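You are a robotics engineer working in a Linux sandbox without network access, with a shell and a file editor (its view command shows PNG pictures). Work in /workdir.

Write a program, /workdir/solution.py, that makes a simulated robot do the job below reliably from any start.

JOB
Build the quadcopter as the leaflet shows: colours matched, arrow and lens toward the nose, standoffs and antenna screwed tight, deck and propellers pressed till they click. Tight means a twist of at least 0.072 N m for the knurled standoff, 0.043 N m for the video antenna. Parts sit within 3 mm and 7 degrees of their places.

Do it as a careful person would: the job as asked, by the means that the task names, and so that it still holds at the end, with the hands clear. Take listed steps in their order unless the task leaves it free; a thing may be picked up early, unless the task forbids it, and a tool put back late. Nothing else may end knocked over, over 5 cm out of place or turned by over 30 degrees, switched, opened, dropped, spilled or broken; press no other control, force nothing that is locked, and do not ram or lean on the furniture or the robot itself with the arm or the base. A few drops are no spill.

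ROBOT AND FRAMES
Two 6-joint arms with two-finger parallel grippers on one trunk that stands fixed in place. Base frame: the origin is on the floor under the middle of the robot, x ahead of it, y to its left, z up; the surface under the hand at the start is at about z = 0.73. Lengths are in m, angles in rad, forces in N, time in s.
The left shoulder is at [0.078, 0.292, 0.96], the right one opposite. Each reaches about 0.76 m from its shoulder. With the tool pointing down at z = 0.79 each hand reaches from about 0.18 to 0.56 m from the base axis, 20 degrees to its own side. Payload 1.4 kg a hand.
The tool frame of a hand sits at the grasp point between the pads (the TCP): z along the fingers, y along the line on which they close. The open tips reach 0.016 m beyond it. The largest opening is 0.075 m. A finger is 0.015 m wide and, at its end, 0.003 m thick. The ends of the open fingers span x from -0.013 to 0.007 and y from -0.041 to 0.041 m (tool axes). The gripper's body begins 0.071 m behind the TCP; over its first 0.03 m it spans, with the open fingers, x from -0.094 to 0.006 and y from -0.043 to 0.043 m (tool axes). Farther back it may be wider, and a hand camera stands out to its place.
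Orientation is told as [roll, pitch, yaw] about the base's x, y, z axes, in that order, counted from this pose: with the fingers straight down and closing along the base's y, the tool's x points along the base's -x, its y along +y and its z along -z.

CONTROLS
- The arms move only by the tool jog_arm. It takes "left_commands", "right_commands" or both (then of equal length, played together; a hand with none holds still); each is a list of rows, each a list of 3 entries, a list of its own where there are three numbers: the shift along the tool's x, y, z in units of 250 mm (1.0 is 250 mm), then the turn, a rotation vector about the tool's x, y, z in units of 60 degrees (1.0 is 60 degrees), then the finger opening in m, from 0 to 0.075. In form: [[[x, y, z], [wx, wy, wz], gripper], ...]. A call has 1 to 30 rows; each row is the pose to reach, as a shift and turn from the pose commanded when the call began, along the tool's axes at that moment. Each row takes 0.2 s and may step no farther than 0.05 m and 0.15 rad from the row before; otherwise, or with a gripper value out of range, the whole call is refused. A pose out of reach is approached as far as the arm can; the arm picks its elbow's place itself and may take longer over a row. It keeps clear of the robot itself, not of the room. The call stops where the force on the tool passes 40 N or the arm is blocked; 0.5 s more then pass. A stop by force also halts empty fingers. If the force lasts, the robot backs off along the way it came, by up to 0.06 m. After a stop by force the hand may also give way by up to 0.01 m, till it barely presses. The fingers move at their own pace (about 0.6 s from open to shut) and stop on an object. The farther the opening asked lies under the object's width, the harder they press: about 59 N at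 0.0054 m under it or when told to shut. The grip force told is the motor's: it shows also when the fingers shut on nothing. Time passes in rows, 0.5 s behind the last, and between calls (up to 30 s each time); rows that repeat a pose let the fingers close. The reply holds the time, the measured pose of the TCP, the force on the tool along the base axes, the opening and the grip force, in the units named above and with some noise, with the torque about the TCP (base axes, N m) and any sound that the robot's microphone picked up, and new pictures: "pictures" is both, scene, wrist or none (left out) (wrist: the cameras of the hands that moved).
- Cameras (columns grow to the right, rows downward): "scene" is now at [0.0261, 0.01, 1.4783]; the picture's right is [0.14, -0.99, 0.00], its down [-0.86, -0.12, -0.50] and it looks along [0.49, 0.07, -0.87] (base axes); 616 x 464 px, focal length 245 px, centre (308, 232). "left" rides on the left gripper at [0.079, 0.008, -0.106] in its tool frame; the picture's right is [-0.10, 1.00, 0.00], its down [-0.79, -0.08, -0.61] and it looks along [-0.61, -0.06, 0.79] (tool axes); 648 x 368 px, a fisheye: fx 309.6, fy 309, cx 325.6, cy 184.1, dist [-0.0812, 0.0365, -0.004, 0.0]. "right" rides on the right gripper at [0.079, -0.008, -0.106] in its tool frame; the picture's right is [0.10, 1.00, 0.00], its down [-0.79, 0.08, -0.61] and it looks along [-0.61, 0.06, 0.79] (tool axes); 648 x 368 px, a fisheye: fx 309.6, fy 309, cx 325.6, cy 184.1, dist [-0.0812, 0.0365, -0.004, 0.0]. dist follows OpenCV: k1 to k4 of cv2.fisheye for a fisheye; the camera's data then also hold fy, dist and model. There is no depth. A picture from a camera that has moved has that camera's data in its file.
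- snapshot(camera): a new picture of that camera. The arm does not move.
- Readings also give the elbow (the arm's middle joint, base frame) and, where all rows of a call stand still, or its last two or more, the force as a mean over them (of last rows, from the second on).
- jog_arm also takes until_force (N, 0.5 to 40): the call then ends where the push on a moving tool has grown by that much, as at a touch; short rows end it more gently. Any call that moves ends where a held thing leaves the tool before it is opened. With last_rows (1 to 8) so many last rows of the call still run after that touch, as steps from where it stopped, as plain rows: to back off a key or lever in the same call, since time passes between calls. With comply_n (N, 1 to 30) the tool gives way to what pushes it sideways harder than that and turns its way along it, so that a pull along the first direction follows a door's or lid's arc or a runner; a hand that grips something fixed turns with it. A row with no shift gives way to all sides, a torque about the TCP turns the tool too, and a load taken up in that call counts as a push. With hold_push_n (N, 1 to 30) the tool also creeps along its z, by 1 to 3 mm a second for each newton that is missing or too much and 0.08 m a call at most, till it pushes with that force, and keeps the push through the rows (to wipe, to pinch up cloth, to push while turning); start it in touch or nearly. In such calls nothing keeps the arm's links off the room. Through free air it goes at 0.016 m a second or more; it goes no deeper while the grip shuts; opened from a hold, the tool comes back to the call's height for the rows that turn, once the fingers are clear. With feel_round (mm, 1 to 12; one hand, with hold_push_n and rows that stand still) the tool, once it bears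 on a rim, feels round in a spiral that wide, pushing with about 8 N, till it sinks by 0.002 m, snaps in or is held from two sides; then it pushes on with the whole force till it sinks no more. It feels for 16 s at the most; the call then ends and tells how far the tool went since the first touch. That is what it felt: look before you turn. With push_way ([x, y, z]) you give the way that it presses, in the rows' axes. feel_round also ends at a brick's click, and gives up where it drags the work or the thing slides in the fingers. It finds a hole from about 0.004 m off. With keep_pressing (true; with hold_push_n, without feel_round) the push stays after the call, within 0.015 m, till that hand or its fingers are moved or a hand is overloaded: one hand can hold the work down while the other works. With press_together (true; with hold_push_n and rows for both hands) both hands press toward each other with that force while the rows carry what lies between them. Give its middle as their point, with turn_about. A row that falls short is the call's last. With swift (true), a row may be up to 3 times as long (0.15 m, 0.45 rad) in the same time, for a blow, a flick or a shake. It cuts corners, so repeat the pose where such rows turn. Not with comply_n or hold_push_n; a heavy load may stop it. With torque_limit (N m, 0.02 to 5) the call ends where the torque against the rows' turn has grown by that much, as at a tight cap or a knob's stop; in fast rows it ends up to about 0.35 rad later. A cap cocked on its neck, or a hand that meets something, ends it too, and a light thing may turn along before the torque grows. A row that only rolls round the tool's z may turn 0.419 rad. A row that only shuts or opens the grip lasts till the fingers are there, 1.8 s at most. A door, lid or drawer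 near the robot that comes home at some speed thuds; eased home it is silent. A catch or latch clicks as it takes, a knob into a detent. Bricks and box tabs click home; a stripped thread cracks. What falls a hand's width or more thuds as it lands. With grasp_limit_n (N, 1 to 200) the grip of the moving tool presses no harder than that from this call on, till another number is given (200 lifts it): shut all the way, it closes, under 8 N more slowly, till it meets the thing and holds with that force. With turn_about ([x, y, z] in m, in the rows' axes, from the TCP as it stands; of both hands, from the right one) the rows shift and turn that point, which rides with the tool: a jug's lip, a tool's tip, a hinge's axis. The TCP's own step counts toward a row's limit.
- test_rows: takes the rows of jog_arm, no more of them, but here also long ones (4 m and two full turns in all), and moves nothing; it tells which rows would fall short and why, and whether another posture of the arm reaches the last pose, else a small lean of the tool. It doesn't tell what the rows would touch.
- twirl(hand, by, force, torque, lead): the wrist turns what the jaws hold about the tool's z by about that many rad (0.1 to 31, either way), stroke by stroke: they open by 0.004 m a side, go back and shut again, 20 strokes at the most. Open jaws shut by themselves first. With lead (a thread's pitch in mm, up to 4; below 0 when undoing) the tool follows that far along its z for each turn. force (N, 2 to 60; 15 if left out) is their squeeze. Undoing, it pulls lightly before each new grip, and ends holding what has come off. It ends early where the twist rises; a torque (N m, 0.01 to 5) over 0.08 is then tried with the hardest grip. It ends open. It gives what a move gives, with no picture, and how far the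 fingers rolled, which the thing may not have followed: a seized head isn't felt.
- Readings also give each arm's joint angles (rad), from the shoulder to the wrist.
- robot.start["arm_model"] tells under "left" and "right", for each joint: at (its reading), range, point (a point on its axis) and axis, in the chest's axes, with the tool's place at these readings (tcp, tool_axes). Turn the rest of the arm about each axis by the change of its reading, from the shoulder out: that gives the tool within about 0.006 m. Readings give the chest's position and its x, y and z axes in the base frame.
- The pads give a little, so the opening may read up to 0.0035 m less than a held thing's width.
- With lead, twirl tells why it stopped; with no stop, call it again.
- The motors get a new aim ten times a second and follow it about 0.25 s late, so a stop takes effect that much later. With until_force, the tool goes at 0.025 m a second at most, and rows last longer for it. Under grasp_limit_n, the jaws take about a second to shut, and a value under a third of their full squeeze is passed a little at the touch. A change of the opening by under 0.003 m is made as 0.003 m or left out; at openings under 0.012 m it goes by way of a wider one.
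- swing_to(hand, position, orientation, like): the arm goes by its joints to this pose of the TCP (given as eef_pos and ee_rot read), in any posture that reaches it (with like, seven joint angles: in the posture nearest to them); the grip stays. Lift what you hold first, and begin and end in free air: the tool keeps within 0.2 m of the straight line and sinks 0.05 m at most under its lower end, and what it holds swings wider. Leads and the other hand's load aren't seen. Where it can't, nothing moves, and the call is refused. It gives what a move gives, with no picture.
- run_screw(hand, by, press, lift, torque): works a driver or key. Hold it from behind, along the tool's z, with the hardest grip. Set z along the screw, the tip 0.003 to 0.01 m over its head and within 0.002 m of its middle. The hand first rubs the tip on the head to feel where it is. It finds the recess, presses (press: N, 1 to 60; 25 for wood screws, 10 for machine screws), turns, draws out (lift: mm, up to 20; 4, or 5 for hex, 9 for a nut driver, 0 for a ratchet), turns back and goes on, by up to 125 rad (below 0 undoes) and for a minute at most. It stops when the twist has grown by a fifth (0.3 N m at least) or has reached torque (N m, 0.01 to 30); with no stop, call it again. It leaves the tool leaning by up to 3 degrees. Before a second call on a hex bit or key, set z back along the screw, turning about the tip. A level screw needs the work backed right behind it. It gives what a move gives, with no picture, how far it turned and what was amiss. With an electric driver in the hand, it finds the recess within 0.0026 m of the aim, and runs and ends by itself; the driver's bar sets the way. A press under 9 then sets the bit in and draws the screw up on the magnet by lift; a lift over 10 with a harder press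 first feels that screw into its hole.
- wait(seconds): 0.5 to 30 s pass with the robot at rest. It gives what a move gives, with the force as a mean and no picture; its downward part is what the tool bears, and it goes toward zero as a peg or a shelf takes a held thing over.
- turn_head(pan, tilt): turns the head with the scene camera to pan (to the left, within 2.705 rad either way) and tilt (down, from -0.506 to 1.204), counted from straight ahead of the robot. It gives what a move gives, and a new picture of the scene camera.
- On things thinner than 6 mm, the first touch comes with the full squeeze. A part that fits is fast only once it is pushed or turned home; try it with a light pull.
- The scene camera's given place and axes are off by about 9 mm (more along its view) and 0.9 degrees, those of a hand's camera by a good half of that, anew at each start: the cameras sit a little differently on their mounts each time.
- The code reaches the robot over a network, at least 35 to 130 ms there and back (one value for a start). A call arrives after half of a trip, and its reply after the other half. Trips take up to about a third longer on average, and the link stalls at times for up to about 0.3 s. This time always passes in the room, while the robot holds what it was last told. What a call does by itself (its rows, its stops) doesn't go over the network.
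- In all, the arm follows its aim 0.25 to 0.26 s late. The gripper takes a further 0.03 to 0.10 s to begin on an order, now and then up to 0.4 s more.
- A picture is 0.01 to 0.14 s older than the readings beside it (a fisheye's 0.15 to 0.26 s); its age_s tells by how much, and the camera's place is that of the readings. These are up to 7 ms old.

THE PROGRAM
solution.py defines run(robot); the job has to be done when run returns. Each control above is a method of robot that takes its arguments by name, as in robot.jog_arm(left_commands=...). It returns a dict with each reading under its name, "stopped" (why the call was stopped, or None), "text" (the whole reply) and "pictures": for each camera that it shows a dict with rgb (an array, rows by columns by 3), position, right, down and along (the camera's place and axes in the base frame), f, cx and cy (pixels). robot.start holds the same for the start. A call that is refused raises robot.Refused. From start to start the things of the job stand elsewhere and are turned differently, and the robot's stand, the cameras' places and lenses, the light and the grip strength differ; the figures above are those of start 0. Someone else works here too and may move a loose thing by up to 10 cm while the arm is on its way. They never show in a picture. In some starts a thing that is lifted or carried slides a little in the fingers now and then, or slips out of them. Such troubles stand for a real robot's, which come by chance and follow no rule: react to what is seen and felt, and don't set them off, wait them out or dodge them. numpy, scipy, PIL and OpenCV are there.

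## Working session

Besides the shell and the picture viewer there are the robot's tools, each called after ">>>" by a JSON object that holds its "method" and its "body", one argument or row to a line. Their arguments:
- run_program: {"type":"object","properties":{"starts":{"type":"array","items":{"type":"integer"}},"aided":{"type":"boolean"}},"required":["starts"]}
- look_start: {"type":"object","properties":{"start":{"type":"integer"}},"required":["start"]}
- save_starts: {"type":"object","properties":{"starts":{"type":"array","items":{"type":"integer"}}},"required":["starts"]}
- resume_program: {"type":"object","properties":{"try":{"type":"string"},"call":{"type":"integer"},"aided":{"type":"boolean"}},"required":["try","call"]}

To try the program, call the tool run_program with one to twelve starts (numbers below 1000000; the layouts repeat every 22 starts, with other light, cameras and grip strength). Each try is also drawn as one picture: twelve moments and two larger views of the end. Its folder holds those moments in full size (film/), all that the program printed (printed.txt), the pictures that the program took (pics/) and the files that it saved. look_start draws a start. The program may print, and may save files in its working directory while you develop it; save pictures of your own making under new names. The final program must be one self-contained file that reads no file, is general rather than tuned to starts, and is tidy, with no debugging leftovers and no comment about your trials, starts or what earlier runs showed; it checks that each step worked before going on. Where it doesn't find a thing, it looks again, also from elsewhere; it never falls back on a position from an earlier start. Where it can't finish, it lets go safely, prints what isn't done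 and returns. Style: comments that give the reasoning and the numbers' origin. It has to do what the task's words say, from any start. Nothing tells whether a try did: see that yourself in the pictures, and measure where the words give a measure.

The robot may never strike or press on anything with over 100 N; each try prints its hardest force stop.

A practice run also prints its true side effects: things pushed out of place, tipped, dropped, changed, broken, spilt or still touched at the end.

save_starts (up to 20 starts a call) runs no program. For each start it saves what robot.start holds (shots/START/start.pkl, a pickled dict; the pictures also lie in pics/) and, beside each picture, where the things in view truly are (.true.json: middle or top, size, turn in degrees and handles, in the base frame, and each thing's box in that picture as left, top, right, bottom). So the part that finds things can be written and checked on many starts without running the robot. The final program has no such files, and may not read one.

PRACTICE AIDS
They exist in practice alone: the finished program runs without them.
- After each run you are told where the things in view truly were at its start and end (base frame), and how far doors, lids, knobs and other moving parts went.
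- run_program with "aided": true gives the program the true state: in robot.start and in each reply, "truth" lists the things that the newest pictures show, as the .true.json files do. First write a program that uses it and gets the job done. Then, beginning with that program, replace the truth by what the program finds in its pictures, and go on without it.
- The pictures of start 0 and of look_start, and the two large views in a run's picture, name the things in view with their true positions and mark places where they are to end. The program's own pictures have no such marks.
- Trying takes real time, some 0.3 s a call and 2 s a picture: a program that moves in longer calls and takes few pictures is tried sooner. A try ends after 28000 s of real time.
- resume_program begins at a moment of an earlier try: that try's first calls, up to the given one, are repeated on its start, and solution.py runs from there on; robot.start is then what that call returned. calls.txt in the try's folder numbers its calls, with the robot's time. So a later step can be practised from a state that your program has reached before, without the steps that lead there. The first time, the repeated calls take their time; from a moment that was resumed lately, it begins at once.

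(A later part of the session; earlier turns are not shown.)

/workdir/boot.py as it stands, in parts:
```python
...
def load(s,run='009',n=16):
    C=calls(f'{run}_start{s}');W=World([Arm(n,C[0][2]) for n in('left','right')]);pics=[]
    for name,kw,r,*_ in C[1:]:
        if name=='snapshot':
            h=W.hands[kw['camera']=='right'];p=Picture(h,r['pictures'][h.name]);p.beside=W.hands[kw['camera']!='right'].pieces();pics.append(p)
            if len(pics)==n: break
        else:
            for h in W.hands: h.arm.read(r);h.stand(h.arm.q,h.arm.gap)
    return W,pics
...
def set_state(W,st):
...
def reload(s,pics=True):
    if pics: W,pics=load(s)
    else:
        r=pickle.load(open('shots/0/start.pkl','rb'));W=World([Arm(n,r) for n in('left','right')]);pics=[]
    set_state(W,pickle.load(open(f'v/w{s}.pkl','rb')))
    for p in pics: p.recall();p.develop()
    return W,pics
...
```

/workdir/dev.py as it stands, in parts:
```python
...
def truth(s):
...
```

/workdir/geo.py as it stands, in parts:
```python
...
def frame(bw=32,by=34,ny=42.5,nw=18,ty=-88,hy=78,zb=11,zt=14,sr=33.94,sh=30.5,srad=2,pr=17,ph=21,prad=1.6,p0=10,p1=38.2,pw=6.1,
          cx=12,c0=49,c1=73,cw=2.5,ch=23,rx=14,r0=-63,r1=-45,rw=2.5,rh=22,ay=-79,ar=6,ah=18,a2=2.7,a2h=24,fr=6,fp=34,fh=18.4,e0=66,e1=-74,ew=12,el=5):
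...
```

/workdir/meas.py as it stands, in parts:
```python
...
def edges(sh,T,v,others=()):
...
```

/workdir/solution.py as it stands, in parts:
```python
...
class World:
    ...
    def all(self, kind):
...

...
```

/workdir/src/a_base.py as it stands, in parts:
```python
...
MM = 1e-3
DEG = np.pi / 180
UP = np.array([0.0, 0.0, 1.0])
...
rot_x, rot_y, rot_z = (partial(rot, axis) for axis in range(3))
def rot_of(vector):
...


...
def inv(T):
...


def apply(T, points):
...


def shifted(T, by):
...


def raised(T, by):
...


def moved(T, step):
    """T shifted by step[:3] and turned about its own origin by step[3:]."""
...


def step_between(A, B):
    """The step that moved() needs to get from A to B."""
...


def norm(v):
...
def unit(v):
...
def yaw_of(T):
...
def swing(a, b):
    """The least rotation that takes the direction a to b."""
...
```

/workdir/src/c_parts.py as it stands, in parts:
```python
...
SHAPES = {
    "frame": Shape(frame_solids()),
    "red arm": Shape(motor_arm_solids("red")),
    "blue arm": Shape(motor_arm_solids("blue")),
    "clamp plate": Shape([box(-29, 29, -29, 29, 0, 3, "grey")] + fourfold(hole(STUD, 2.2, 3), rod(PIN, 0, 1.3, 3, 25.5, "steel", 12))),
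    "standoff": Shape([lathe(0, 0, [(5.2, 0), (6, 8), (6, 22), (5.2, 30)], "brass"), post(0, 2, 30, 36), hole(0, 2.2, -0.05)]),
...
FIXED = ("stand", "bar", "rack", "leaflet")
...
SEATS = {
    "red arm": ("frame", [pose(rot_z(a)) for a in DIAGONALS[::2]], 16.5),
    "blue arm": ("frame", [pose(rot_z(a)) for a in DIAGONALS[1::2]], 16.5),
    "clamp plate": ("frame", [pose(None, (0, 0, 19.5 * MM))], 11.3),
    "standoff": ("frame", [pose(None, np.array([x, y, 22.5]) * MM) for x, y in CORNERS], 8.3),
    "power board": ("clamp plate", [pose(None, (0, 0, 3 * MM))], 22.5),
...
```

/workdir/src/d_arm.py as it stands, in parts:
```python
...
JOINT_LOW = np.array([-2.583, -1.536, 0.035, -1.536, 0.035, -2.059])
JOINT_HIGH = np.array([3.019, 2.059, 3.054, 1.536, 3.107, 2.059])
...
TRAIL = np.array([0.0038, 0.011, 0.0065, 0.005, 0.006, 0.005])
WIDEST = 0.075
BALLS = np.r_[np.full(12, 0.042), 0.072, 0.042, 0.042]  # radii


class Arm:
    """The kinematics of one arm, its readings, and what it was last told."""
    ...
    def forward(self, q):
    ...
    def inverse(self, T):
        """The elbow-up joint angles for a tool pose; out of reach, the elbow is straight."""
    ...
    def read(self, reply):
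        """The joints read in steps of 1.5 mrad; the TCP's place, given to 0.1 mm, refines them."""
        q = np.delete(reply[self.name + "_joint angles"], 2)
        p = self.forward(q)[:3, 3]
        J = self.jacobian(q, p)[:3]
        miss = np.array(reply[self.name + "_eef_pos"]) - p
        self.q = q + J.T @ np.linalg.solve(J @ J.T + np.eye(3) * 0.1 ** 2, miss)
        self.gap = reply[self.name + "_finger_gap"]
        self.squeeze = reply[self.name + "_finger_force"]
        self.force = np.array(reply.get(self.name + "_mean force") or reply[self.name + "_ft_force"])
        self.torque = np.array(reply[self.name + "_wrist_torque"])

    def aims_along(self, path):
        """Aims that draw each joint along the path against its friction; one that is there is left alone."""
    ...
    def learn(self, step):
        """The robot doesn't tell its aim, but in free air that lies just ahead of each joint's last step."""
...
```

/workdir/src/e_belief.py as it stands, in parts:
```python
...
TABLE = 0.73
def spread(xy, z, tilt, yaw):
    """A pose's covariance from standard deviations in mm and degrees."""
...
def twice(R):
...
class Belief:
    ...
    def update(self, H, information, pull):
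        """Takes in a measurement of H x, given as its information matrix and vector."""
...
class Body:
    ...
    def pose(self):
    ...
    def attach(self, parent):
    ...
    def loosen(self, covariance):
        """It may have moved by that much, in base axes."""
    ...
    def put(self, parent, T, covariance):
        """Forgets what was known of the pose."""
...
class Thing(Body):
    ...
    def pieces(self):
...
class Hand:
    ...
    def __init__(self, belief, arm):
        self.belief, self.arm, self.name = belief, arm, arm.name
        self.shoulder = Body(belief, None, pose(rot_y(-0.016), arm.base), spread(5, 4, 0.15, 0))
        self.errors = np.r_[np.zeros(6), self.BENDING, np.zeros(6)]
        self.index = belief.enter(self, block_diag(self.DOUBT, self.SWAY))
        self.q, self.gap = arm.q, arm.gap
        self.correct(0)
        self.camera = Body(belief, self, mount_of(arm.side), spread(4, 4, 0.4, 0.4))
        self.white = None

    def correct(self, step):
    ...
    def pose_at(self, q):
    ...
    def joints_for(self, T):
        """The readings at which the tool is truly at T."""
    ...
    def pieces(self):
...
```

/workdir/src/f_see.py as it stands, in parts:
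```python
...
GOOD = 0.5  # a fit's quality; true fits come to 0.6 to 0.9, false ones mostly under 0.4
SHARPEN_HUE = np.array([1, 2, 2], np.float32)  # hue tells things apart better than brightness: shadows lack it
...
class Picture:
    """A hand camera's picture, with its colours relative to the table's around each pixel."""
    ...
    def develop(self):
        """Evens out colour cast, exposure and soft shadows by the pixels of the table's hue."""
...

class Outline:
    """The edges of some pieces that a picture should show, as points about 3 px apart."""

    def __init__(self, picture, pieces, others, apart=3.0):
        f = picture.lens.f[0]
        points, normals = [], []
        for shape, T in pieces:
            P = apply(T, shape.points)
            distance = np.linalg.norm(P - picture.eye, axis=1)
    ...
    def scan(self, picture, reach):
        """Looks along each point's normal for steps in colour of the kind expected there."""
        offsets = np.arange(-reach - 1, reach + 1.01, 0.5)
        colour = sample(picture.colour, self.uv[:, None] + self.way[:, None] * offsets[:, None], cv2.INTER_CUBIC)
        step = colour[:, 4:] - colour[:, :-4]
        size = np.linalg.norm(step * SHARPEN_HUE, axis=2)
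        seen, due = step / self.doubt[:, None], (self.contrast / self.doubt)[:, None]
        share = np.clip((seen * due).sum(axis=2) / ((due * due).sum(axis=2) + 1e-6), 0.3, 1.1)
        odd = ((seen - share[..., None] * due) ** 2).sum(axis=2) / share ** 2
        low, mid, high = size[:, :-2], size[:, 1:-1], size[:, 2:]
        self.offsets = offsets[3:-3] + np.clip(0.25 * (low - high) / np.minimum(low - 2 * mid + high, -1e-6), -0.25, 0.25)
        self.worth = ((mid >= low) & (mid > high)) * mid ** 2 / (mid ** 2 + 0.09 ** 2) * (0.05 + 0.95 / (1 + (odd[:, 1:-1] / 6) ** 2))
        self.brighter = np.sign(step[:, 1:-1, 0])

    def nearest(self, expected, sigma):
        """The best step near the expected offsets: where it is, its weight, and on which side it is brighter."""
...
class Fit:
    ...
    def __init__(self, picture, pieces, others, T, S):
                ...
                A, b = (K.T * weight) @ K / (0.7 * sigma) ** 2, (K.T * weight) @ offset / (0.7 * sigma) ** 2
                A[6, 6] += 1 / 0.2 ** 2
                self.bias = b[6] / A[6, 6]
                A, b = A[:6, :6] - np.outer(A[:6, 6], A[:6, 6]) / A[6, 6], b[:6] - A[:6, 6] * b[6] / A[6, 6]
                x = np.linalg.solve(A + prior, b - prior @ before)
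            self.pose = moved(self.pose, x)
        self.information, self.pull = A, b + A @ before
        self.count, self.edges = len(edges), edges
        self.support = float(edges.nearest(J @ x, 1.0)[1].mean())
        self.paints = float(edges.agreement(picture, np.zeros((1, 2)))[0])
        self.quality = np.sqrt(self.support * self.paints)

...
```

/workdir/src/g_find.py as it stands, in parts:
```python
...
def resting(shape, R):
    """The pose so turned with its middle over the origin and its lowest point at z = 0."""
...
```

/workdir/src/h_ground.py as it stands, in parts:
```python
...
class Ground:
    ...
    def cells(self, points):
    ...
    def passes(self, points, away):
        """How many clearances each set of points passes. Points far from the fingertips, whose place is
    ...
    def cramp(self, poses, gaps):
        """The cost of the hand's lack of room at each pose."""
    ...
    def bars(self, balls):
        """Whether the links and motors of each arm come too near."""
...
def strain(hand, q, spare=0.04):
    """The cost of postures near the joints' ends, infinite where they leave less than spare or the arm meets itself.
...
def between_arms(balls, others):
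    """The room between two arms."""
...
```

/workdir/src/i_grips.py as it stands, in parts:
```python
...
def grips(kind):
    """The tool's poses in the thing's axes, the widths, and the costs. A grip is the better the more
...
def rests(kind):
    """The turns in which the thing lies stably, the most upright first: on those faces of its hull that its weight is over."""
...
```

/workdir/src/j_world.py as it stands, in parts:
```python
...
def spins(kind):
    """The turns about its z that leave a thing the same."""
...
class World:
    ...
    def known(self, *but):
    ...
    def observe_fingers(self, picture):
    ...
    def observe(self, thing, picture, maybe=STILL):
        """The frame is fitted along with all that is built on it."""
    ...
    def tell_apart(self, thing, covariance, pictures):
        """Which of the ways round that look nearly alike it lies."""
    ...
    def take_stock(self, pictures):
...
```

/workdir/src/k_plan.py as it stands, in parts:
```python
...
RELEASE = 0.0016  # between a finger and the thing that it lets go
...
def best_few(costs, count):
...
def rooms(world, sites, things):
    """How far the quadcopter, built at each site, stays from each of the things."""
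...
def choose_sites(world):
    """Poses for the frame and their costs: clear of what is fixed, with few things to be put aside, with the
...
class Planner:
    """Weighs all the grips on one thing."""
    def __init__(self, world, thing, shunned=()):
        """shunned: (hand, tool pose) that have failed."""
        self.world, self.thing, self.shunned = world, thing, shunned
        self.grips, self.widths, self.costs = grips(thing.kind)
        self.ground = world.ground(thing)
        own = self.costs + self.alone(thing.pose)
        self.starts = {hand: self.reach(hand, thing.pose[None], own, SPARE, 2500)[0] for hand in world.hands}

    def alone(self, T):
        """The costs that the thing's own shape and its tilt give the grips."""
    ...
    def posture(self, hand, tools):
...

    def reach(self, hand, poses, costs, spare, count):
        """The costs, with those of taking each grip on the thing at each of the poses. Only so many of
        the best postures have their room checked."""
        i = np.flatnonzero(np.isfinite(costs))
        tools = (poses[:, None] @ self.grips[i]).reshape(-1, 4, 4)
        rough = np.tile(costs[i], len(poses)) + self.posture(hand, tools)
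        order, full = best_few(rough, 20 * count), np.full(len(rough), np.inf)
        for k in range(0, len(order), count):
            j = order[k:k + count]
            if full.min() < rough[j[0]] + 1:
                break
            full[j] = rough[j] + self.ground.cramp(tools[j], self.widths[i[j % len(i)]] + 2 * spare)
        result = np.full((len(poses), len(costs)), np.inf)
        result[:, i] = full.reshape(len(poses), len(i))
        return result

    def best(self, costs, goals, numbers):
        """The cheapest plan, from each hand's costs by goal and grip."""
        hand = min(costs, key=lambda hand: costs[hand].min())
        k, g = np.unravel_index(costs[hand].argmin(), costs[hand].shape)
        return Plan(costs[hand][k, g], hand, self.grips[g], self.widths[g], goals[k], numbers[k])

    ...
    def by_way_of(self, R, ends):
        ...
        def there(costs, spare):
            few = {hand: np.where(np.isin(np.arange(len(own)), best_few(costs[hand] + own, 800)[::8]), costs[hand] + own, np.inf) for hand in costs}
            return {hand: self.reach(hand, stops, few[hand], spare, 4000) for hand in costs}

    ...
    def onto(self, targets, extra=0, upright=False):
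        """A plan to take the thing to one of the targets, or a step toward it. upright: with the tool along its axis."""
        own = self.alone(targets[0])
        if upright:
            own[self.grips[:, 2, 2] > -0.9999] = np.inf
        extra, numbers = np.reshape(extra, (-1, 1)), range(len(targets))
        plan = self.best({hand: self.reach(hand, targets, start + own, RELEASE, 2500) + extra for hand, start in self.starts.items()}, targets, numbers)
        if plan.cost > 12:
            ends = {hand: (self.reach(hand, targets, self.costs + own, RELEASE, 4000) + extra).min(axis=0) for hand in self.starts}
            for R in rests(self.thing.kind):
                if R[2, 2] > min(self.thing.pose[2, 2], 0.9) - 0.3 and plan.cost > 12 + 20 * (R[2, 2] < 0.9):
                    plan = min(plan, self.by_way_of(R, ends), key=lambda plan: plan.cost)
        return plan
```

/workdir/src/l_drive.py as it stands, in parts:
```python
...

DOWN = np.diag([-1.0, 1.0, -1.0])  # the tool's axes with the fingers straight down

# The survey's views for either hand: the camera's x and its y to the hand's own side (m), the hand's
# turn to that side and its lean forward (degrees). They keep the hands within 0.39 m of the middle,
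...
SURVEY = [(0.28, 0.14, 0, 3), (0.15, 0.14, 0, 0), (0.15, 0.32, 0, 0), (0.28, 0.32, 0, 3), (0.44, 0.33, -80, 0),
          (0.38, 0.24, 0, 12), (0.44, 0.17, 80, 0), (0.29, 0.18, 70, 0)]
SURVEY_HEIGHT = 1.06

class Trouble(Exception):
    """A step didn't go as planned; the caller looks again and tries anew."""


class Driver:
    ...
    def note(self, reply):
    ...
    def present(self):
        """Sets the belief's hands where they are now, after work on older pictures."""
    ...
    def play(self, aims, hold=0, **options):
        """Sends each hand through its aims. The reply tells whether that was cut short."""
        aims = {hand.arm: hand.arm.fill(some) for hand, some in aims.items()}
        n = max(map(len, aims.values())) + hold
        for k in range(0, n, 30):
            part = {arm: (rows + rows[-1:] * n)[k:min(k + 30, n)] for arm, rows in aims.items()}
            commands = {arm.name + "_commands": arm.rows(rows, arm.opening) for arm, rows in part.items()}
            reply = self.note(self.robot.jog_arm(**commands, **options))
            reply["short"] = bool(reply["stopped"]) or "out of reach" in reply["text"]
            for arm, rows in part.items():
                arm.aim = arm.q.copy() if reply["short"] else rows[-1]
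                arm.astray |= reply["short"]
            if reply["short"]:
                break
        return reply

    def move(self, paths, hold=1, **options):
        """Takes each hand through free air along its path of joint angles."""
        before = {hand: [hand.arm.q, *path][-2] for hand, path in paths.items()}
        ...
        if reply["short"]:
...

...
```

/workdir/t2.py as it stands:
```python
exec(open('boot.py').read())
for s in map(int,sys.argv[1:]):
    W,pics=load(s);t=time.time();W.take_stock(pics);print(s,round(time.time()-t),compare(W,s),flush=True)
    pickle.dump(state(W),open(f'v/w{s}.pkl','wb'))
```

```bash
cd /workdir && ./py - <<'E'
import re
s=open('src/b_paint.py').read()
new={'black':'(-0.86, -1.06, 0.21, -0.020, -0.090, 0.045, 0.030)','brass':'(-0.20, -0.40, 0.22, 0.170, 0.420, 0.090, 0.020)','grey':'(-0.02, -0.25, 0.11, -0.050, -0.116, 0.022, 0.012)',
'white':'(0.36, -0.10, 0.13, -0.032, -0.078, 0.020, 0.012)','teal':'(-0.29, -0.45, 0.18, -0.460, 0.035, 0.110, 0.030)','pack':'(-0.52, -0.88, 0.14, -0.023, -0.065, 0.036, 0.016)',
'print':'(0.32, 0.05, 0.18, -0.026, -0.048, 0.022, 0.012)','label':'(0.48, 0.20, 0.16, -0.034, -0.125, 0.050, 0.025)','purple':'(-0.29, -0.60, 0.17, 0.105, -0.560, 0.140, 0.022)',
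'green':'(-0.64, -0.70, 0.20, -0.320, 0.190, 0.110, 0.070)','slate':'(-0.50, -0.74, 0.22, -0.050, 0.010, 0.060, 0.050)','orange':'(-0.35, -0.66, 0.22, 0.470, 0.280, 0.130, 0.035)'}
for k,v in new.items(): s=re.sub(r'"%s": \(.*\)'%k,'"%s": %s'%(k,v),s)
open('src/b_paint.py','w').write(s)
s=open('src/f_see.py').read()
s=s.replace('''        self.support = float(edges.nearest(J @ x, 1.0)[1].mean())
''','''        due = clearness(0.7 * np.linalg.norm(edges.contrast * SHARPEN_HUE, axis=1))
        self.support = float(np.minimum(edges.nearest(J @ x, 1.0)[1], due) @ due / (due @ due))
''')
s=s.replace('* mid ** 2 / (mid ** 2 + 0.09 ** 2) *','* clearness(mid) *')
s=s.replace('''class Outline:''','''def clearness(step):
    """How well a step in colour of that size stands out from the grain."""
    return step ** 2 / (step ** 2 + 0.09 ** 2)


class Outline:''')
open('src/f_see.py','w').write(s)
E
(./py t2.py 44 45 46 47 48 49 > v/o1.txt 2>&1 & ./py t2.py 57 58 59 60 61 62 > v/o2.txt 2>&1; wait; cat v/o1.txt v/o2.txt)
```

```text
44 26 powb 0.57, stas 0.65
45 20 decd 0.59, powb 0.65, stas 0.64, standoff MISSING, nosc 0.75 OFF 6/14
46 21 reda 0.60, decd 0.62, flight controller MISSING, power board MISSING, stas 0.63, clap 0.63
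47 20 powb 0.66, recr 0.74 OFF 10/11, stas 0.64, stas 0.56
48 20 powb 0.64, stas 0.59, stas 0.52
49 22 powb 0.55, stas 0.65, nosc 0.77 OFF 3/9
57 25 stas 0.61
58 19 powb 0.63, stas 0.61
59 20 power board MISSING, stas 0.64, stas 0.65, stas 0.63, clap 0.65
60 20 decd 0.65, flic 0.63, clamp plate MISSING, nose camera MISSING
61 22 powb 0.55, recr 0.54 OFF 6/47, battery MISSING, stas 0.60
62 20 
```

```bash
cd /workdir && ./py - <<'E'
s=open('src/l_drive.py').read()
a=s.index('    def move(self')
s=s[:a]+'''    def move(self, paths, hold=1, free=True, **options):
        """Takes each hand along its path of joint angles; free: through free air."""
        trails = {hand: np.array([hand.arm.q, *path]) for hand, path in paths.items()}
        reply = self.play({hand: hand.arm.aims_along(path) for hand, path in paths.items()}, hold, **options)
        if reply["short"] and free:
            raise Trouble(reply["stopped"] or "a pose was out of reach")
        if max(norm(trail[-1] - trail[-5:][0]) for trail in trails.values()) > 0.15:
            self.settle()
        for hand, trail in trails.items():
            if free:
                hand.arm.learn(trail[-1] - trail[-3:][0])
        return reply

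    def settle(self):
        """The arms creep on for up to a second after a long move."""
        for _ in range(4):
            before = [hand.arm.q for hand in self.hands]
            self.note(self.robot.wait(seconds=0.5))
            if max(np.abs(hand.arm.q - q).max() for hand, q in zip(self.hands, before)) < 0.003:
                return

    def glide(self, hand, T, pace=0.015, **options):
        """Straight to T, at so many metres a row."""
        path = hand.joints_for(straight(hand.pose, T, pace))
        if not np.isfinite(strain(hand, path[-1], -0.1)):
            raise Trouble("a pose is out of reach")
        return self.move({hand: path}, **options)

    def route(self, hand, goal):
        """Joint angles up, across and down to the goal: as low and direct as the things in the way allow."""
        held, other = hand.held, self.world.other(hand)
        ground, others = self.world.ground(held), other.arm.balls(other.q)
        points = SKIN[:, :3] + np.outer(SKIN[:, 3], (0, max(hand.gap, hand.arm.opening) / 2, 0))
        if held:
            points = np.vstack([points, apply(held.local, held.shape.points[held.shape.rank < 200 / len(held.shape.rank)])])
        haven, top, routes = hand.arm.base + (0.28, 0.1 * hand.arm.side, 0), max(hand.pose[2, 3], goal[2, 3]), []
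        for rise in (0, 0.03, 0.07, 0.13):
            for pull in (0, 0.07, 0.18):
                legs = []
                for T in (hand.pose, goal):
                    up = raised(T, top + rise - T[2, 3])
                    inward = (haven - up[:3, 3]) * (1, 1, 0)
                    pulled = shifted(up, unit(inward) * min(pull, norm(inward)))
                    legs.append(hand.joints_for(np.concatenate([T[None], straight(T, up, 0.03), straight(up, pulled, 0.04)])))
                a, b = legs[0][-1], legs[1][-1]
                across = hand.pose_at(np.linspace(a, b, int(max(np.abs(b - a).max() / 0.13, norm(b[:3] - a[:3]) / 0.11)) + 2))
                path = np.vstack([legs[0][1:], hand.joints_for(raised(across, top + rise - across[:, 2, 3])), legs[1][::-1]])
                poses, balls = hand.pose_at(path), hand.arm.balls(path)
                skin = points @ poses[:, :3, :3].transpose(0, 2, 1) + poses[:, None, :3, 3] - 0.012 * UP
                trouble = (np.minimum(CRAMPED[ground.passes(skin, np.ones(len(points)))], 30) + 30 * ground.bars(balls)
                           + 60 * np.isinf(strain(hand, path, -0.02)) + 60 * (between_arms(balls, others) < 0))
                routes.append((trouble.sum() + 0.1 * len(path) + 10 * rise, path))
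        return min(routes, key=lambda route: route[0])[1]

    def travel(self, hand, goal):
        self.move({hand: self.route(hand, goal)})

    def park(self, hand):
        if norm(hand.q - hand.arm.parked) > 0.1:
            self.travel(hand, hand.pose_at(hand.arm.parked))

    def set_fingers(self, hand, opening):
        hand.arm.opening = min(opening, WIDEST)
        return self.play({hand: [hand.arm.aim]})

    def shoot(self, hand):
        picture = Picture(hand, self.robot.snapshot(camera=hand.name)["pictures"][hand.name])
        picture.beside = self.world.other(hand).pieces()
        return picture

    def look(self, hand):
        self.present()
        picture = self.shoot(hand).develop()
        self.world.observe_fingers(picture)
        return picture

    def survey(self, views):
        pictures = []
        for x, y, turn, lean in views:
            paths = {}
            for hand in self.hands:
                side = -hand.arm.side
                R = rot_z(side * turn * DEG) @ rot_y(-lean * DEG) @ DOWN
                paths[hand] = [hand.arm.inverse(pose(R, (x, side * y, SURVEY_HEIGHT) - R @ hand.camera.local[:3, 3]))]
            self.move(paths)
            pictures += [self.shoot(hand) for hand in self.hands]
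        return pictures
'''
s=s.replace('''class Trouble(''','''def straight(A, B, pace):
    """Poses from just after A to B."""
    step = step_between(A, B)
    n = int(max(norm(step[:3]) / pace, norm(step[3:]) / (4 * pace))) + 1
    return np.array([moved(A, step * (k + 1) / n) for k in range(n)])


class Trouble(''')
s=s.replace('''DOWN = np.diag([-1.0, 1.0, -1.0])  # the tool's axes with the fingers straight down

''','')
open('src/l_drive.py','w').write(s)
s=open('src/d_arm.py').read()
s=s.replace('WIDEST = 0.075\n','''WIDEST = 0.075
DOWN = np.diag([-1.0, 1.0, -1.0])  # the tool's axes with the fingers straight down
''')
open('src/d_arm.py','w').write(s)
s=open('src/e_belief.py').read()
s=s.replace('        self.white = None\n','        self.white = self.held = None\n')
open('src/e_belief.py','w').write(s)
E
cat > src/m_handle.py <<'E'


# ---------------------------------------------------------------------------
# Picking things up and setting them down.
# ---------------------------------------------------------------------------

NUDGED = spread(4, 0, 0, 3)  # how far a touch may push a thing on the table


class Handler(Driver):
    def sight(self, thing, picture):
        """Whether the thing is on the table about where it is believed to be."""
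        world = self.world
        if world.observe(thing, picture, NUDGED).quality <= GOOD and world.observe(thing, picture, 12 * NUDGED).quality <= GOOD:
            return False
        if thing.kind == "standoff":
            world.tell_apart(thing, spread(2, 0.3, 0.5, 4), [picture])
        return True

    def check_hold(self, hand, picture):
        """Makes sure that the thing is still in the fingers, and finds out whether it has slid."""
        thing, R = hand.held, twice(hand.pose[:3, :3])
        slid = R @ np.diag(np.array([2.5 * MM, 0.2 * MM, 2.5 * MM, 0.5 * DEG, 5 * DEG, 0.5 * DEG]) ** 2) @ R.T
        if hand.gap < hand.width - 0.006 or self.world.observe(thing, picture, slid).quality <= GOOD:
            raise Trouble("the " + thing.kind + " isn't in the fingers as it was")

    def pick(self, thing, weigh):
        """Picks the thing up as weigh(planner) plans it, and returns that plan."""
        for _ in range(4):
            plan, planned = weigh(Planner(self.world, thing)), thing.pose
            if not np.isfinite(plan.cost):
                raise Trouble("no grip fits the " + thing.kind)
            hand = plan.hand
            self.park(self.world.other(hand))
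            hand.arm.opening = min(plan.width + 2 * SPARE, WIDEST)
            self.travel(hand, raised(thing.pose @ plan.grip, HOVER))
            picture = self.look(hand)
            if not self.sight(thing, picture):
                thing.found = False
                raise Trouble("the " + thing.kind + " isn't where it was")
            change = step_between(planned @ plan.grip, thing.pose @ plan.grip)
            if norm(change[:3]) < 0.005 and norm(change[3:]) < 8 * DEG:
                break
        T = thing.pose @ plan.grip
        # What is too flat to be held above the table is held with the fingertips on it.
        flat = apply(T, SKIN[:, :3])[:, 2].min() < TABLE + 0.0013
        self.glide(hand, raised(T, 0.008))
        self.glide(hand, raised(T, -0.0015 * flat), 0.005, free=not flat)
        self.set_fingers(hand, 0)
        if not plan.width - 0.006 < hand.gap < plan.width + 0.003:
            self.set_fingers(hand, plan.width + 2 * SPARE)
            self.glide(hand, raised(hand.pose, HOVER))
            raise Trouble("the fingers missed the " + thing.kind)
        # The pads have centred the thing and squared it.
        thing.attach(hand)
        planned = inv(plan.grip)
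        contact = apply(plan.grip, PAD_MIDDLE)
        at = apply(thing.local, contact) * (1, 0, 1)
        R = swing(thing.local[:3, :3] @ planned[1, :3], np.array([0, 1.0, 0])) @ thing.local[:3, :3]
        thing.local = pose(R, at - R @ contact)
        thing.loosen(spread(0.8, 0.3, 1, 1.5))
        hand.held, hand.width = thing, plan.width
        self.glide(hand, raised(hand.pose, HOVER), 0.012)
        return plan

    def let_go(self, hand, onto=None):
        """Opens the fingers a little and lifts them off."""
        thing, hand.held = hand.held, None
        thing.attach(onto)
        self.set_fingers(hand, hand.width + 2 * RELEASE + 0.001)
        self.glide(hand, raised(hand.pose, HOVER), 0.012)

    def set_down(self, hand, goal):
        thing = hand.held
        self.travel(hand, raised(goal, HOVER) @ inv(thing.local))
        self.check_hold(hand, self.look(hand))
        self.glide(hand, raised(goal, 0.006) @ inv(thing.local))
        self.glide(hand, raised(goal, -0.001) @ inv(thing.local), 0.004, free=False)
        self.let_go(hand)
        thing.loosen(spread(1, 1.5, 2, 2))
        self.world.lay(thing)
        if not self.sight(thing, self.look(hand)):
            thing.found = False
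            raise Trouble("the " + thing.kind + " didn't stay where it was put")

    def put_aside(self, thing):
        plan = self.pick(thing, Planner.aside)
        self.set_down(plan.hand, plan.goal)

    def fetch(self, thing, targets, extra=0, upright=False):
        """Takes the thing in a grip that suits one of the targets, setting it down on the way as needed."""
        for _ in range(5):
            plan = self.pick(thing, lambda planner: planner.onto(targets(), extra, upright))
            if plan.number is not None:
                return plan
            self.set_down(plan.hand, plan.goal)
        raise Trouble("no grip takes the " + thing.kind + " to its place")
E
cat > src/n_build.py <<'E'


# ---------------------------------------------------------------------------
# Building, in the leaflet's order.
# ---------------------------------------------------------------------------

STEPS = (["red arm"] * 2 + ["blue arm"] * 2 + ["clamp plate"] + ["standoff"] * 4
         + ["power board", "flight controller", "receiver", "nose camera", "antenna", "deck", "battery"]
         + ["red propeller"] * 2 + ["blue propeller"] * 2)
SCREWED = ("standoff", "antenna")
PRESSED = ("deck", "red propeller", "blue propeller")


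class Builder(Handler):
    def set_up(self):
        world = self.world
        world.take_stock(self.survey(SURVEY))
        self.present()

    def make_room(self):
        world = self.world
        loose = [thing for thing in world.known(world.frame) if thing.kind not in FIXED and not thing.built]
        for thing, room in zip(loose, list(rooms(world, world.site[None], loose))):
            if room[0] < 0.011:
                self.put_aside(thing)

    def place_frame(self):
        world = self.world
        sites, costs = choose_sites(world)
        plan = Planner(world, world.frame).onto(sites[1:], costs[1:])
        world.site = sites[0] if costs[0] <= costs.min() + 1 else sites[1 + (np.argmin(costs[1:]) if plan.number is None else plan.number)]
        self.make_room()
        if norm(step_between(world.frame.pose, world.site)) > 0.01:
            self.set_down(self.fetch(world.frame, lambda: world.site[None]).hand, world.site)
        world.site = world.frame.pose

    def seats(self, kind):
        """The free places for that kind: what bears each, and the pose on that."""
        bearer, places, _ = SEATS[kind]
        taken = [thing.middle for thing in self.world.all(kind) if thing.built]
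        return [(body, place @ pose(R)) for body in self.world.all(bearer) for place in places for R in spins(kind)
                if all(norm(apply(body.pose @ place, SHAPES[kind].middle) - at) > 0.02 for at in taken)]

    def inspect(self, hand, bearer):
        picture = self.look(hand)
        if hand.held:
            self.check_hold(hand, picture)
        if not self.sight(self.world.frame, picture):
            raise Trouble("the frame isn't where it was")
        if bearer is not self.world.frame:
            self.world.observe(bearer, picture)
        return picture

    def aim_at(self, hand, T, tolerance=0.0005):
        """Moves till the held thing is at T; the arm rarely lands closer than 0.6 mm at once."""
        for _ in range(5):
            miss = step_between(hand.held.pose, T)
            if norm(miss[:2]) < tolerance and abs(miss[2]) < 0.0012 and norm(miss[3:]) < 0.8 * DEG:
                return
            self.glide(hand, T @ inv(hand.held.local), 0.008)

    def insert(self, hand, bearer, place, sink=None):
        thing, lead = hand.held, SEATS[hand.held.kind][2] * MM
        sink = lead if sink is None else sink

        def over(height):
            return raised(bearer.pose @ place, height)

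        self.travel(hand, over(lead + 0.025) @ inv(thing.local))
        self.inspect(hand, bearer)
        for _ in range(4):
            self.glide(hand, over(lead + 0.003) @ inv(thing.local), 0.008)
            self.inspect(hand, bearer)
            self.aim_at(hand, over(lead + 0.002))
            self.glide(hand, over(lead - min(sink, 0.004)) @ inv(thing.local), 0.002, free=False)
            self.inspect(hand, bearer)
            self.glide(hand, over(lead - sink - 0.002) @ inv(thing.local), 0.004, free=False)
            self.inspect(hand, bearer)
            if thing.pose[2, 3] - over(lead - sink)[2, 3] < 0.002:
                return True
        return False

    def install(self, kind):
        world, seats = self.world, self.seats(kind)
        thing = min((thing for thing in world.all(kind) if thing.found and not thing.built), key=lambda thing: norm(thing.middle - world.frame.middle))
        plan = self.fetch(thing, lambda: np.array([body.pose @ place for body, place in seats]), 0, kind in SCREWED)
        hand, (bearer, place) = plan.hand, seats[plan.number]
        self.finish(hand, thing, bearer, place)

    def finish(self, hand, thing, bearer, place):
        self.insert(hand, bearer, place)
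        self.let_go(hand, bearer)
        thing.built = True
        thing.put(bearer, bearer.pose @ place, spread(0.5, 0.5, 0.7, 1.5))
        self.world.observe(thing, self.inspect(hand, bearer))
E
cat > mock.py <<'E'
# kinematic mock: perfect knowledge, no pictures; checks planning on surveyed layouts
exec(open('boot.py').read())
class Fake:
    class Refused(Exception): pass
    def __init__(s):
        s.start=pickle.load(open('shots/0/start.pkl','rb'));s.arms={n:Arm(n,s.start) for n in('left','right')};s.t=0;s.calls=0;s.pics=0
        for a in s.arms.values(): a.gap=.075
    def reply(s):
        r={'stopped':None,'text':'','pictures':{},'clock':s.t}
        for n,a in s.arms.items():
            r.update({n+'_joint angles':np.insert(a.q,2,0),n+'_eef_pos':a.forward(a.q)[:3,3],n+'_finger_gap':a.gap,n+'_finger_force':0,n+'_ft_force':[0,0,0],n+'_wrist_torque':[0,0,0]})
        return r
    def wait(s,seconds): s.t+=seconds;s.calls+=1;return s.reply()
    def jog_arm(s,**kw):
        s.calls+=1
        for n,a in s.arms.items():
            rows=kw.get(n+'_commands')
            if not rows: continue
            T0=a.forward(a.aim);last=T0
            for p,w,g in rows:
                T=T0@pose(rot_of(np.array(w)*60*DEG),np.array(p)*.25);d=step_between(last,T);assert norm(d[:3])<.05 and norm(d[3:])<.15;last=T
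                a.aim=a.inverse(T);a.q=np.clip(a.q,a.aim-TRAIL,a.aim+TRAIL)
                assert (a.q>JOINT_LOW).all() and (a.q<JOINT_HIGH).all(),a.q
                s.check(n,a)
            a.gap=g if g>0 else s.width-.001;s.t+=.2*len(rows)+.5
        return s.reply()
    def check(s,n,a):
        h=s.B.hands[n=='right'];T=h.pose_at(a.q);key=(h.held,tuple(np.round(t.pose[:2,3],3).tobytes() for t in s.B.world.known(h.held)))
        if getattr(s,'key',None)!=key: s.key=key;s.ground=s.B.world.ground(h.held)
        P=apply(T,SKIN[:,:3]+np.outer(SKIN[:,3],(0,max(a.gap,h.arm.opening,.005)/2+.001,0)));c=s.ground.cells(P);d=(s.ground.top[c[:,0],c[:,1]]*1e-4+TABLE-P[:,2])
        if d.max()>.004: s.hits.append((round(d.max()*1000),P[d.argmax()].round(2).tolist()))
class Mock(Builder):
    def look(s,hand): s.robot.pics+=1;s.present()
    def sight(s,*a): return True
    def check_hold(s,*a): pass
    def pick(s,thing,weigh):
        def w(p):
            plan=weigh(p);s.robot.width=plan.width
            if plan.hand: s.log.append('%s%.0f/%.0f%s'%(plan.hand.name[0],np.degrees(np.arccos(-(thing.pose@plan.grip)[2,2])),plan.cost,'' if plan.number is not None else '>'))
            return plan
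        return super().pick(thing,w)
if __name__=='__main__':
  World.observe=lambda *a:None
  for st in map(int,sys.argv[1:]):
    R=Fake();B=R.B=Mock(R);set_state(B.world,pickle.load(open(f'v/w{st}.pkl','rb')));B.present();W=B.world;t0=time.time();out=[]
    for k,T,lean in truth(st):
        t=next((t for t in W.all(k) if not t.found),None)
        if t and len(W.all(k))==1: t.put(None,T,STILL);t.found=True
    for step in ['frame']+STEPS:
        B.log=[];R.hits=[]
        try:
            if step=='frame': B.place_frame();B.log.append('site %s %.0f'%(W.site[:2,3],yaw_of(W.site)/DEG))
            elif any(t.found and not t.built for t in W.all(step)): B.install(step)
        except Trouble as e:
            B.log.append('TROUBLE '+str(e))
            for h in B.hands:
                if h.held: B.let_go(h)
        out.append(step.split()[-1][:5]+':'+' '.join(B.log)+(' HIT%s'%(max(R.hits),) if R.hits else ''))
    print(st,'cpu',round(time.time()-t0),'robot',round(R.t),R.calls,R.pics,' | '.join(out),flush=True)
E
timeout 550 ./py mock.py 62
```

```text
Traceback (most recent call last):
  File "/workdir/mock.py", line 52, in <module>
    if step=='frame': B.place_frame();B.log.append('site %s %.0f'%(W.site[:2,3],yaw_of(W.site)/DEG))
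                      ~~~~~~~~~~~~~^^
  File "/workdir/src/n_build.py", line 34, in place_frame
    self.set_down(self.fetch(world.frame, lambda: world.site[None]).hand, world.site)
                  ~~~~~~~~~~^^^^^^^^^^^^^^^^^^^^^^^^^^^^^^^^^^^^^^^
  File "/workdir/src/m_handle.py", line 93, in fetch
    plan = self.pick(thing, lambda planner: planner.onto(targets(), extra, upright))
  File "/workdir/mock.py", line 41, in pick
    return super().pick(thing,w)
           ~~~~~~~~~~~~^^^^^^^^^
  File "/workdir/src/m_handle.py", line 34, in pick
    self.park(self.world.other(hand))
    ~~~~~~~~~^^^^^^^^^^^^^^^^^^^^^^^^
  File "/workdir/src/l_drive.py", line 118, in park
    self.travel(hand, hand.pose_at(hand.arm.parked))
    ~~~~~~~~~~~^^^^^^^^^^^^^^^^^^^^^^^^^^^^^^^^^^^^^
  File "/workdir/src/l_drive.py", line 114, in travel
    self.move({hand: self.route(hand, goal)})
    ~~~~~~~~~^^^^^^^^^^^^^^^^^^^^^^^^^^^^^^^^
  File "/workdir/src/l_drive.py", line 62, in move
    reply = self.play({hand: hand.arm.aims_along(path) for hand, path in paths.items()}, hold, **options)
  File "/workdir/src/l_drive.py", line 50, in play
    reply = self.note(self.robot.jog_arm(**commands, **options))
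                      ~~~~~~~~~~~~~~~~~~^^^^^^^^^^^^^^^^^^^^^^^
  File "/workdir/mock.py", line 23, in jog_arm
    assert (a.q>JOINT_LOW).all() and (a.q<JOINT_HIGH).all(),a.q
           ^^^^^^^^^^^^^^^^^^^^^^^^^^^^^^^^^^^^^^^^^^^^^^^^
AssertionError: [ 1.26  0.93  0.59  1.66  1.67 -1.36]
```

```bash
cd /workdir && ./py - <<'E'
s=open('src/l_drive.py').read()
s=s.replace('''haven, top, routes = hand.arm.base + (0.28, 0.1 * hand.arm.side, 0), max(hand.pose[2, 3], goal[2, 3]), []''','''haven, low, routes = hand.arm.base + (0.28, 0.1 * hand.arm.side, 0), min(hand.pose[2, 3], goal[2, 3]), []''')
s=s.replace('up = raised(T, top + rise - T[2, 3])','up = raised(T, max(low + rise - T[2, 3], 0))')
s=s.replace('''                path = np.vstack([legs[0][1:], hand.joints_for(raised(across, top + rise - across[:, 2, 3])), legs[1][::-1]])
''','''                across = hand.joints_for(raised(across, np.maximum(low + rise - across[:, 2, 3], 0)))
                path = np.vstack([legs[0][1:], across, legs[1][::-1]])
''')
s=s.replace('for rise in (0, 0.03, 0.07, 0.13):','for rise in (0, 0.03, 0.06, 0.1, 0.15):')
open('src/l_drive.py','w').write(s)
E
timeout 550 ./py mock.py 62
```

```text
62 cpu 80 robot 496 309 108 frame:r7/5> l30/5 site [ 0.3  -0.07] -0 | arm:l0/3 | arm:l8/3 | arm:l14/3 | arm:l37/11> r8/3 | plate:r3/11 | stand:l90/inf TROUBLE no grip fits the standoff | stand:l90/inf TROUBLE no grip fits the standoff | stand:l90/inf TROUBLE no grip fits the standoff | stand:l90/inf TROUBLE no grip fits the standoff | board:r8/3 | contr:r0/2 | recei:r7/2 | camer:r8/2 | anten:r30/8> r0/3 | deck:r0/2 | batte:r30/3 | prope:l7/3 | prope:l7/4 | prope:l8/3 | prope:l37/6
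```

```bash
cd /workdir && ./py - <<'E'
s=open('src/k_plan.py').read()
a=s.index('    def reach(');b=s.index('    def best(')
s=s[:a]+'''    def reach(self, hand, poses, costs, spare, within=np.inf):
        """The costs, with those of taking each grip on the thing at each of the poses. The best postures have their
        room checked first, and no more once they can't come within so much of the best."""
        i = np.flatnonzero(np.isfinite(costs))
        tools = (poses[:, None] @ self.grips[i]).reshape(-1, 4, 4)
        rough = np.tile(costs[i], len(poses)) + self.posture(hand, tools)
        order, full = best_few(rough, 15000), np.full(len(rough), np.inf)
        for k in range(0, len(order), 500):
            j = order[k:k + 500]
            if full.min() + within < rough[j[0]]:
                break
            full[j] = rough[j] + self.ground.cramp(tools[j], self.widths[i[j % len(i)]] + 2 * spare)
        result = np.full((len(poses), len(costs)), np.inf)
        result[:, i] = full.reshape(len(poses), len(i))
        return result

'''+s[b:]
s=s.replace('own, SPARE, 2500)[0]','own, SPARE)[0]').replace('few[hand], spare, 4000)','few[hand], spare)').replace('start + own, RELEASE, 2500)','start + own, RELEASE, 0)').replace('self.costs + own, RELEASE, 4000)','self.costs + own, RELEASE, 1)')
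open('src/k_plan.py','w').write(s)
E
(timeout 570 ./py mock.py 62 44 47 57 > v/o1.txt 2>&1 & timeout 570 ./py -m cProfile -o v/prof mock.py 58 48 49 > v/o2.txt 2>&1; wait; cat v/o1.txt v/o2.txt; ./py -c "
import pstats;pstats.Stats('v/prof').sort_stats('tottime').print_stats(12)" | tail -18 | cut -c1-150)
```

```text
62 cpu 82 robot 496 309 108 frame:r7/5> l30/5 site [ 0.3  -0.07] -0 | arm:l0/3 | arm:l8/3 | arm:l14/3 | arm:l37/11> r8/3 | plate:r3/11 | stand:l90/inf TROUBLE no grip fits the standoff | stand:l90/inf TROUBLE no grip fits the standoff | stand:l90/inf TROUBLE no grip fits the standoff | stand:l90/inf TROUBLE no grip fits the standoff | board:r8/3 | contr:r0/2 | recei:r7/2 | camer:r8/2 | anten:r30/8> r0/3 | deck:r0/2 | batte:r30/3 | prope:l7/3 | prope:l7/4 | prope:l8/3 | prope:l37/6
44 cpu 168 robot 808 527 171 frame:l0/5> l0/2 site [0.34 0.01] -140 | arm:l8/3 | arm:l37/13> l15/3 | arm:l8/3 | arm:l30/4 | plate:l0/3 | stand:r15/48> l0/46> l0/46> l0/46> l0/46> TROUBLE no grip takes the standoff to its place | stand:l0/46> l0/46> l0/46> l0/46> l0/46> TROUBLE no grip takes the standoff to its place | stand:l0/46> l0/46> l0/46> l0/46> l0/46> TROUBLE no grip takes the standoff to its place | stand:l0/46> l0/46> l0/46> l0/46> l0/46> TROUBLE no grip takes the standoff to its place | board:l0/3 | contr:r23/8> l0/2 | recei:r0/2 | camer:r52/8 | anten:r11/9> l0/3 | deck:l15/2 | batte:r0/2 | prope:l8/3 | prope:l15/4 | prope:l7/3 | prope:l37/7
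47 cpu 67 robot 467 290 99 frame:l0/2 site [ 0.33 -0.01] -60 | arm:l8/3 | arm:l21/6 | arm:l32/8 | arm:l8/3 | plate:r4/3 | stand:l90/inf TROUBLE no grip fits the standoff | stand:l90/inf TROUBLE no grip fits the standoff | stand:l90/inf TROUBLE no grip fits the standoff | stand:l90/inf TROUBLE no grip fits the standoff | board:r37/5 | contr:l15/2 | recei:l0/inf TROUBLE no grip fits the receiver | camer:r31/8> l8/2 | anten:r38/10> l0/3 | deck:r3/2 | batte:r15/2 | prope:l15/4 | prope:l15/4 | prope:l7/3 | prope:l30/8
57 cpu 73 robot 564 349 114 frame:l0/5> r0/5> r3/6> l0/5> l0/2 site [ 0.32 -0.02] -70 | arm:r30/4 | arm:l1/3 | arm:l15/3 | arm:l0/3 | plate:r0/3 | stand:l90/inf TROUBLE no grip fits the standoff | stand:l90/inf TROUBLE no grip fits the standoff | stand:l90/inf TROUBLE no grip fits the standoff | stand:l90/inf TROUBLE no grip fits the standoff | board:r0/3 | contr:r7/2 | recei:l8/2 | camer:r15/2 | anten:r20/8> l0/3 | deck:l30/3 | batte:r30/3 | prope:l7/3 | prope:l22/4 | prope:l45/6 | prope:l15/4
58 cpu 188 robot 865 621 174 frame:l8/6> r0/6> l0/6> l15/2 site [ 0.31 -0.02] -90 | arm:l0/3 | arm:l19/7 | arm:l22/4 | arm:l1/3 | plate:l0/3 | stand:r0/46> l0/46> l0/46> l0/46> l0/46> TROUBLE no grip takes the standoff to its place | stand:l0/46> l0/46> l0/46> l0/46> l0/46> TROUBLE no grip takes the standoff to its place | stand:l0/46> l0/46> l0/46> l0/46> l0/46> TROUBLE no grip takes the standoff to its place | stand:l0/46> l0/46> l0/46> l0/46> l0/46> TROUBLE no grip takes the standoff to its place | board:r8/3 | contr:r30/7 | recei:r7/2 | camer:r0/7> r0/2 | anten:r19/8> r0/3 | deck:r29/3 | batte:r0/2 | prope:l8/3 | prope:l30/5 | prope:l30/4 | prope:l8/3
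48 cpu 169 robot 717 464 153 frame:r0/6> l0/2 site [ 0.31 -0.04] 80 | arm:l28/7 | arm:l8/3 | arm:l7/3 | arm:l38/5 | plate:r0/4 | stand:r0/46> r0/46> r0/46> r0/46> r0/46> TROUBLE no grip takes the standoff to its place | stand:r0/46> r0/46> r0/46> r0/46> r0/46> TROUBLE no grip takes the standoff to its place | stand:r0/46> r0/46> r0/46> r0/46> r0/46> TROUBLE no grip takes the standoff to its place | stand:r0/46> r0/46> r0/46> r0/46> r0/46> TROUBLE no grip takes the standoff to its place | board:l0/3 | contr:r8/2 | recei:r7/2 | camer:r7/2 | anten:r26/8> r0/3 | deck:r8/2 | batte:l0/inf TROUBLE no grip fits the battery | prope:l7/3 | prope:l22/4 | prope:l7/3 | prope:l0/inf TROUBLE no grip fits the blue propeller
49 cpu 164 robot 782 515 165 frame:l0/2 site [ 0.34 -0.01] 40 | arm:l8/3 | arm:l19/6 | arm:r37/6 | arm:l17/8 | plate:l0/3 | stand:r7/47> r0/46> l0/46> l0/46> l0/46> TROUBLE no grip takes the standoff to its place | stand:l0/46> l0/46> l0/46> l0/46> l0/46> TROUBLE no grip takes the standoff to its place | stand:l0/46> l0/46> l0/46> l0/46> l0/46> TROUBLE no grip takes the standoff to its place | stand:l0/46> l0/46> l0/46> l0/46> l0/46> TROUBLE no grip takes the standoff to its place | board:l22/3 | contr:r0/2 | recei:r15/2 | camer:r38/8> l8/2 | anten:r36/10> r0/3 | deck:r6/2 | batte:r8/2 | prope:r15/4 | prope:l30/4 | prope:l22/4 | prope:l15/4
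   Ordered by: internal time
   List reduced from 2491 to 12 due to restriction <12>

   ncalls  tottime  percall  cumtime  percall filename:lineno(function)
   678449   68.066    0.000   68.066    0.000 {method 'reduce' of 'numpy.ufunc' objects}
    15743   46.356    0.003   82.728    0.005 /workdir/src/b_solid.py:75(cast)
   103224   39.524    0.000   75.278    0.001 /workdir/src/d_arm.py:31(chain)
    58627   38.752    0.001   64.574    0.001 /workdir/src/h_ground.py:47(cells)
    13007   37.655    0.003  136.585    0.011 /workdir/src/h_ground.py:69(passes)
     5054   32.567    0.006  158.541    0.031 /workdir/src/h_ground.py:83(cramp)
    78134   20.271    0.000   20.271    0.000 {method 'take' of 'numpy.ndarray' objects}
   655812   19.465    0.000   21.784    0.000 /workdir/src/a_base.py:18(rot)
     7540   14.200    0.002   14.200    0.002 {dilate}
     5004   11.966    0.002   27.600    0.006 /workdir/src/h_ground.py:121(between_arms)
```

```bash
cd /workdir && cat > t4.py <<'E'
exec(open('boot.py').read())
for s in (62,47,44):
    W,_=reload(s,False)
    for t in W.all('standoff')+W.all('receiver'):
        P=Planner(W,t);own=P.alone(t.pose);print(s,t.kind,t.middle/MM,t.pose[2,:3],np.isfinite(own).sum(),[(np.isfinite(c).sum(),c.min().round(1)) for c in P.starts.values()])
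t=W.all('standoff')[0];P=Planner(W,t)
lie=P.alone(shifted(resting(t.shape,rests('standoff')[1]),(.4,0,TABLE)));up=P.alone(pose(None,(.4,0,TABLE)))
ok=np.isfinite(lie+up);print(ok.sum(),np.isfinite(lie).sum(),np.isfinite(up).sum())
G=P.grips;lean=np.degrees(np.arccos(-G[:,2,2]))*np.sign(G[:,2,0]);print('up',np.unique(lean[np.isfinite(up)].round()),'lie',np.unique(lean[np.isfinite(lie)].round()))
E
./py t4.py
```

```text
62 standoff [ 342.16 -223.73  735.87] [-0.71 -0.71  0.  ] 136 [(np.int64(0), np.float64(inf)), (np.int64(70), np.float64(1.9))]
62 standoff [ 488.   -345.32  735.89] [ 0.71 -0.71  0.  ] 136 [(np.int64(0), np.float64(inf)), (np.int64(45), np.float64(1.9))]
62 standoff [ 572.51 -493.64  735.92] [ 0.7  -0.71  0.  ] 136 [(np.int64(0), np.float64(inf)), (np.int64(0), np.float64(inf))]
62 standoff [ 337.76 -459.94  735.82] [-0.71 -0.71 -0.  ] 136 [(np.int64(0), np.float64(inf)), (np.int64(14), np.float64(3.9))]
62 receiver [ 315.94 -111.09  739.38] [ 0. -0.  1.] 2960 [(np.int64(1233), np.float64(1.2)), (np.int64(1654), np.float64(1.1))]
47 standoff [ 366.49 -335.26  735.93] [-0.71 -0.71 -0.  ] 140 [(np.int64(0), np.float64(inf)), (np.int64(82), np.float64(1.9))]
47 standoff [ 437.73 -267.72  735.86] [-0.71 -0.71  0.  ] 136 [(np.int64(0), np.float64(inf)), (np.int64(59), np.float64(1.9))]
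47 standoff [ 701.31 -252.82  735.88] [ 0.71 -0.71  0.  ] 136 [(np.int64(0), np.float64(inf)), (np.int64(0), np.float64(inf))]
47 standoff [ 569.12 -391.5   735.45] [ 0.7  -0.71  0.1 ] 129 [(np.int64(0), np.float64(inf)), (np.int64(0), np.float64(inf))]
47 receiver [ 777.97 -397.68  739.53] [-0. -0.  1.] 2990 [(np.int64(0), np.float64(inf)), (np.int64(0), np.float64(inf))]
44 standoff [ 359.61 -246.8   735.91] [-0.71 -0.71 -0.  ] 136 [(np.int64(0), np.float64(inf)), (np.int64(72), np.float64(2.0))]
44 standoff [534.17 -33.57 735.87] [ 0.71 -0.71 -0.  ] 136 [(np.int64(8), np.float64(5.0)), (np.int64(11), np.float64(2.6))]
44 standoff [ 659.4  -228.7   735.92] [-0.71 -0.71  0.  ] 136 [(np.int64(0), np.float64(inf)), (np.int64(0), np.float64(inf))]
44 standoff [ 426.39 -217.92  735.91] [-0.71 -0.71  0.  ] 136 [(np.int64(0), np.float64(inf)), (np.int64(63), np.float64(1.9))]
44 receiver [455.31 -49.61 739.34] [-0. -0.  1.] 2944 [(np.int64(270), np.float64(1.3)), (np.int64(1658), np.float64(1.1))]
0 136 5968
up [-53. -52. -45. -38. -30. -23. -22. -15.  -8.   0.   8.  15.  22.  23.  30.  38.  45.] lie [-105.  -98.  -90.  -83.  -75.  -67.   75.   83.   90.   98.  105.  112.]
```

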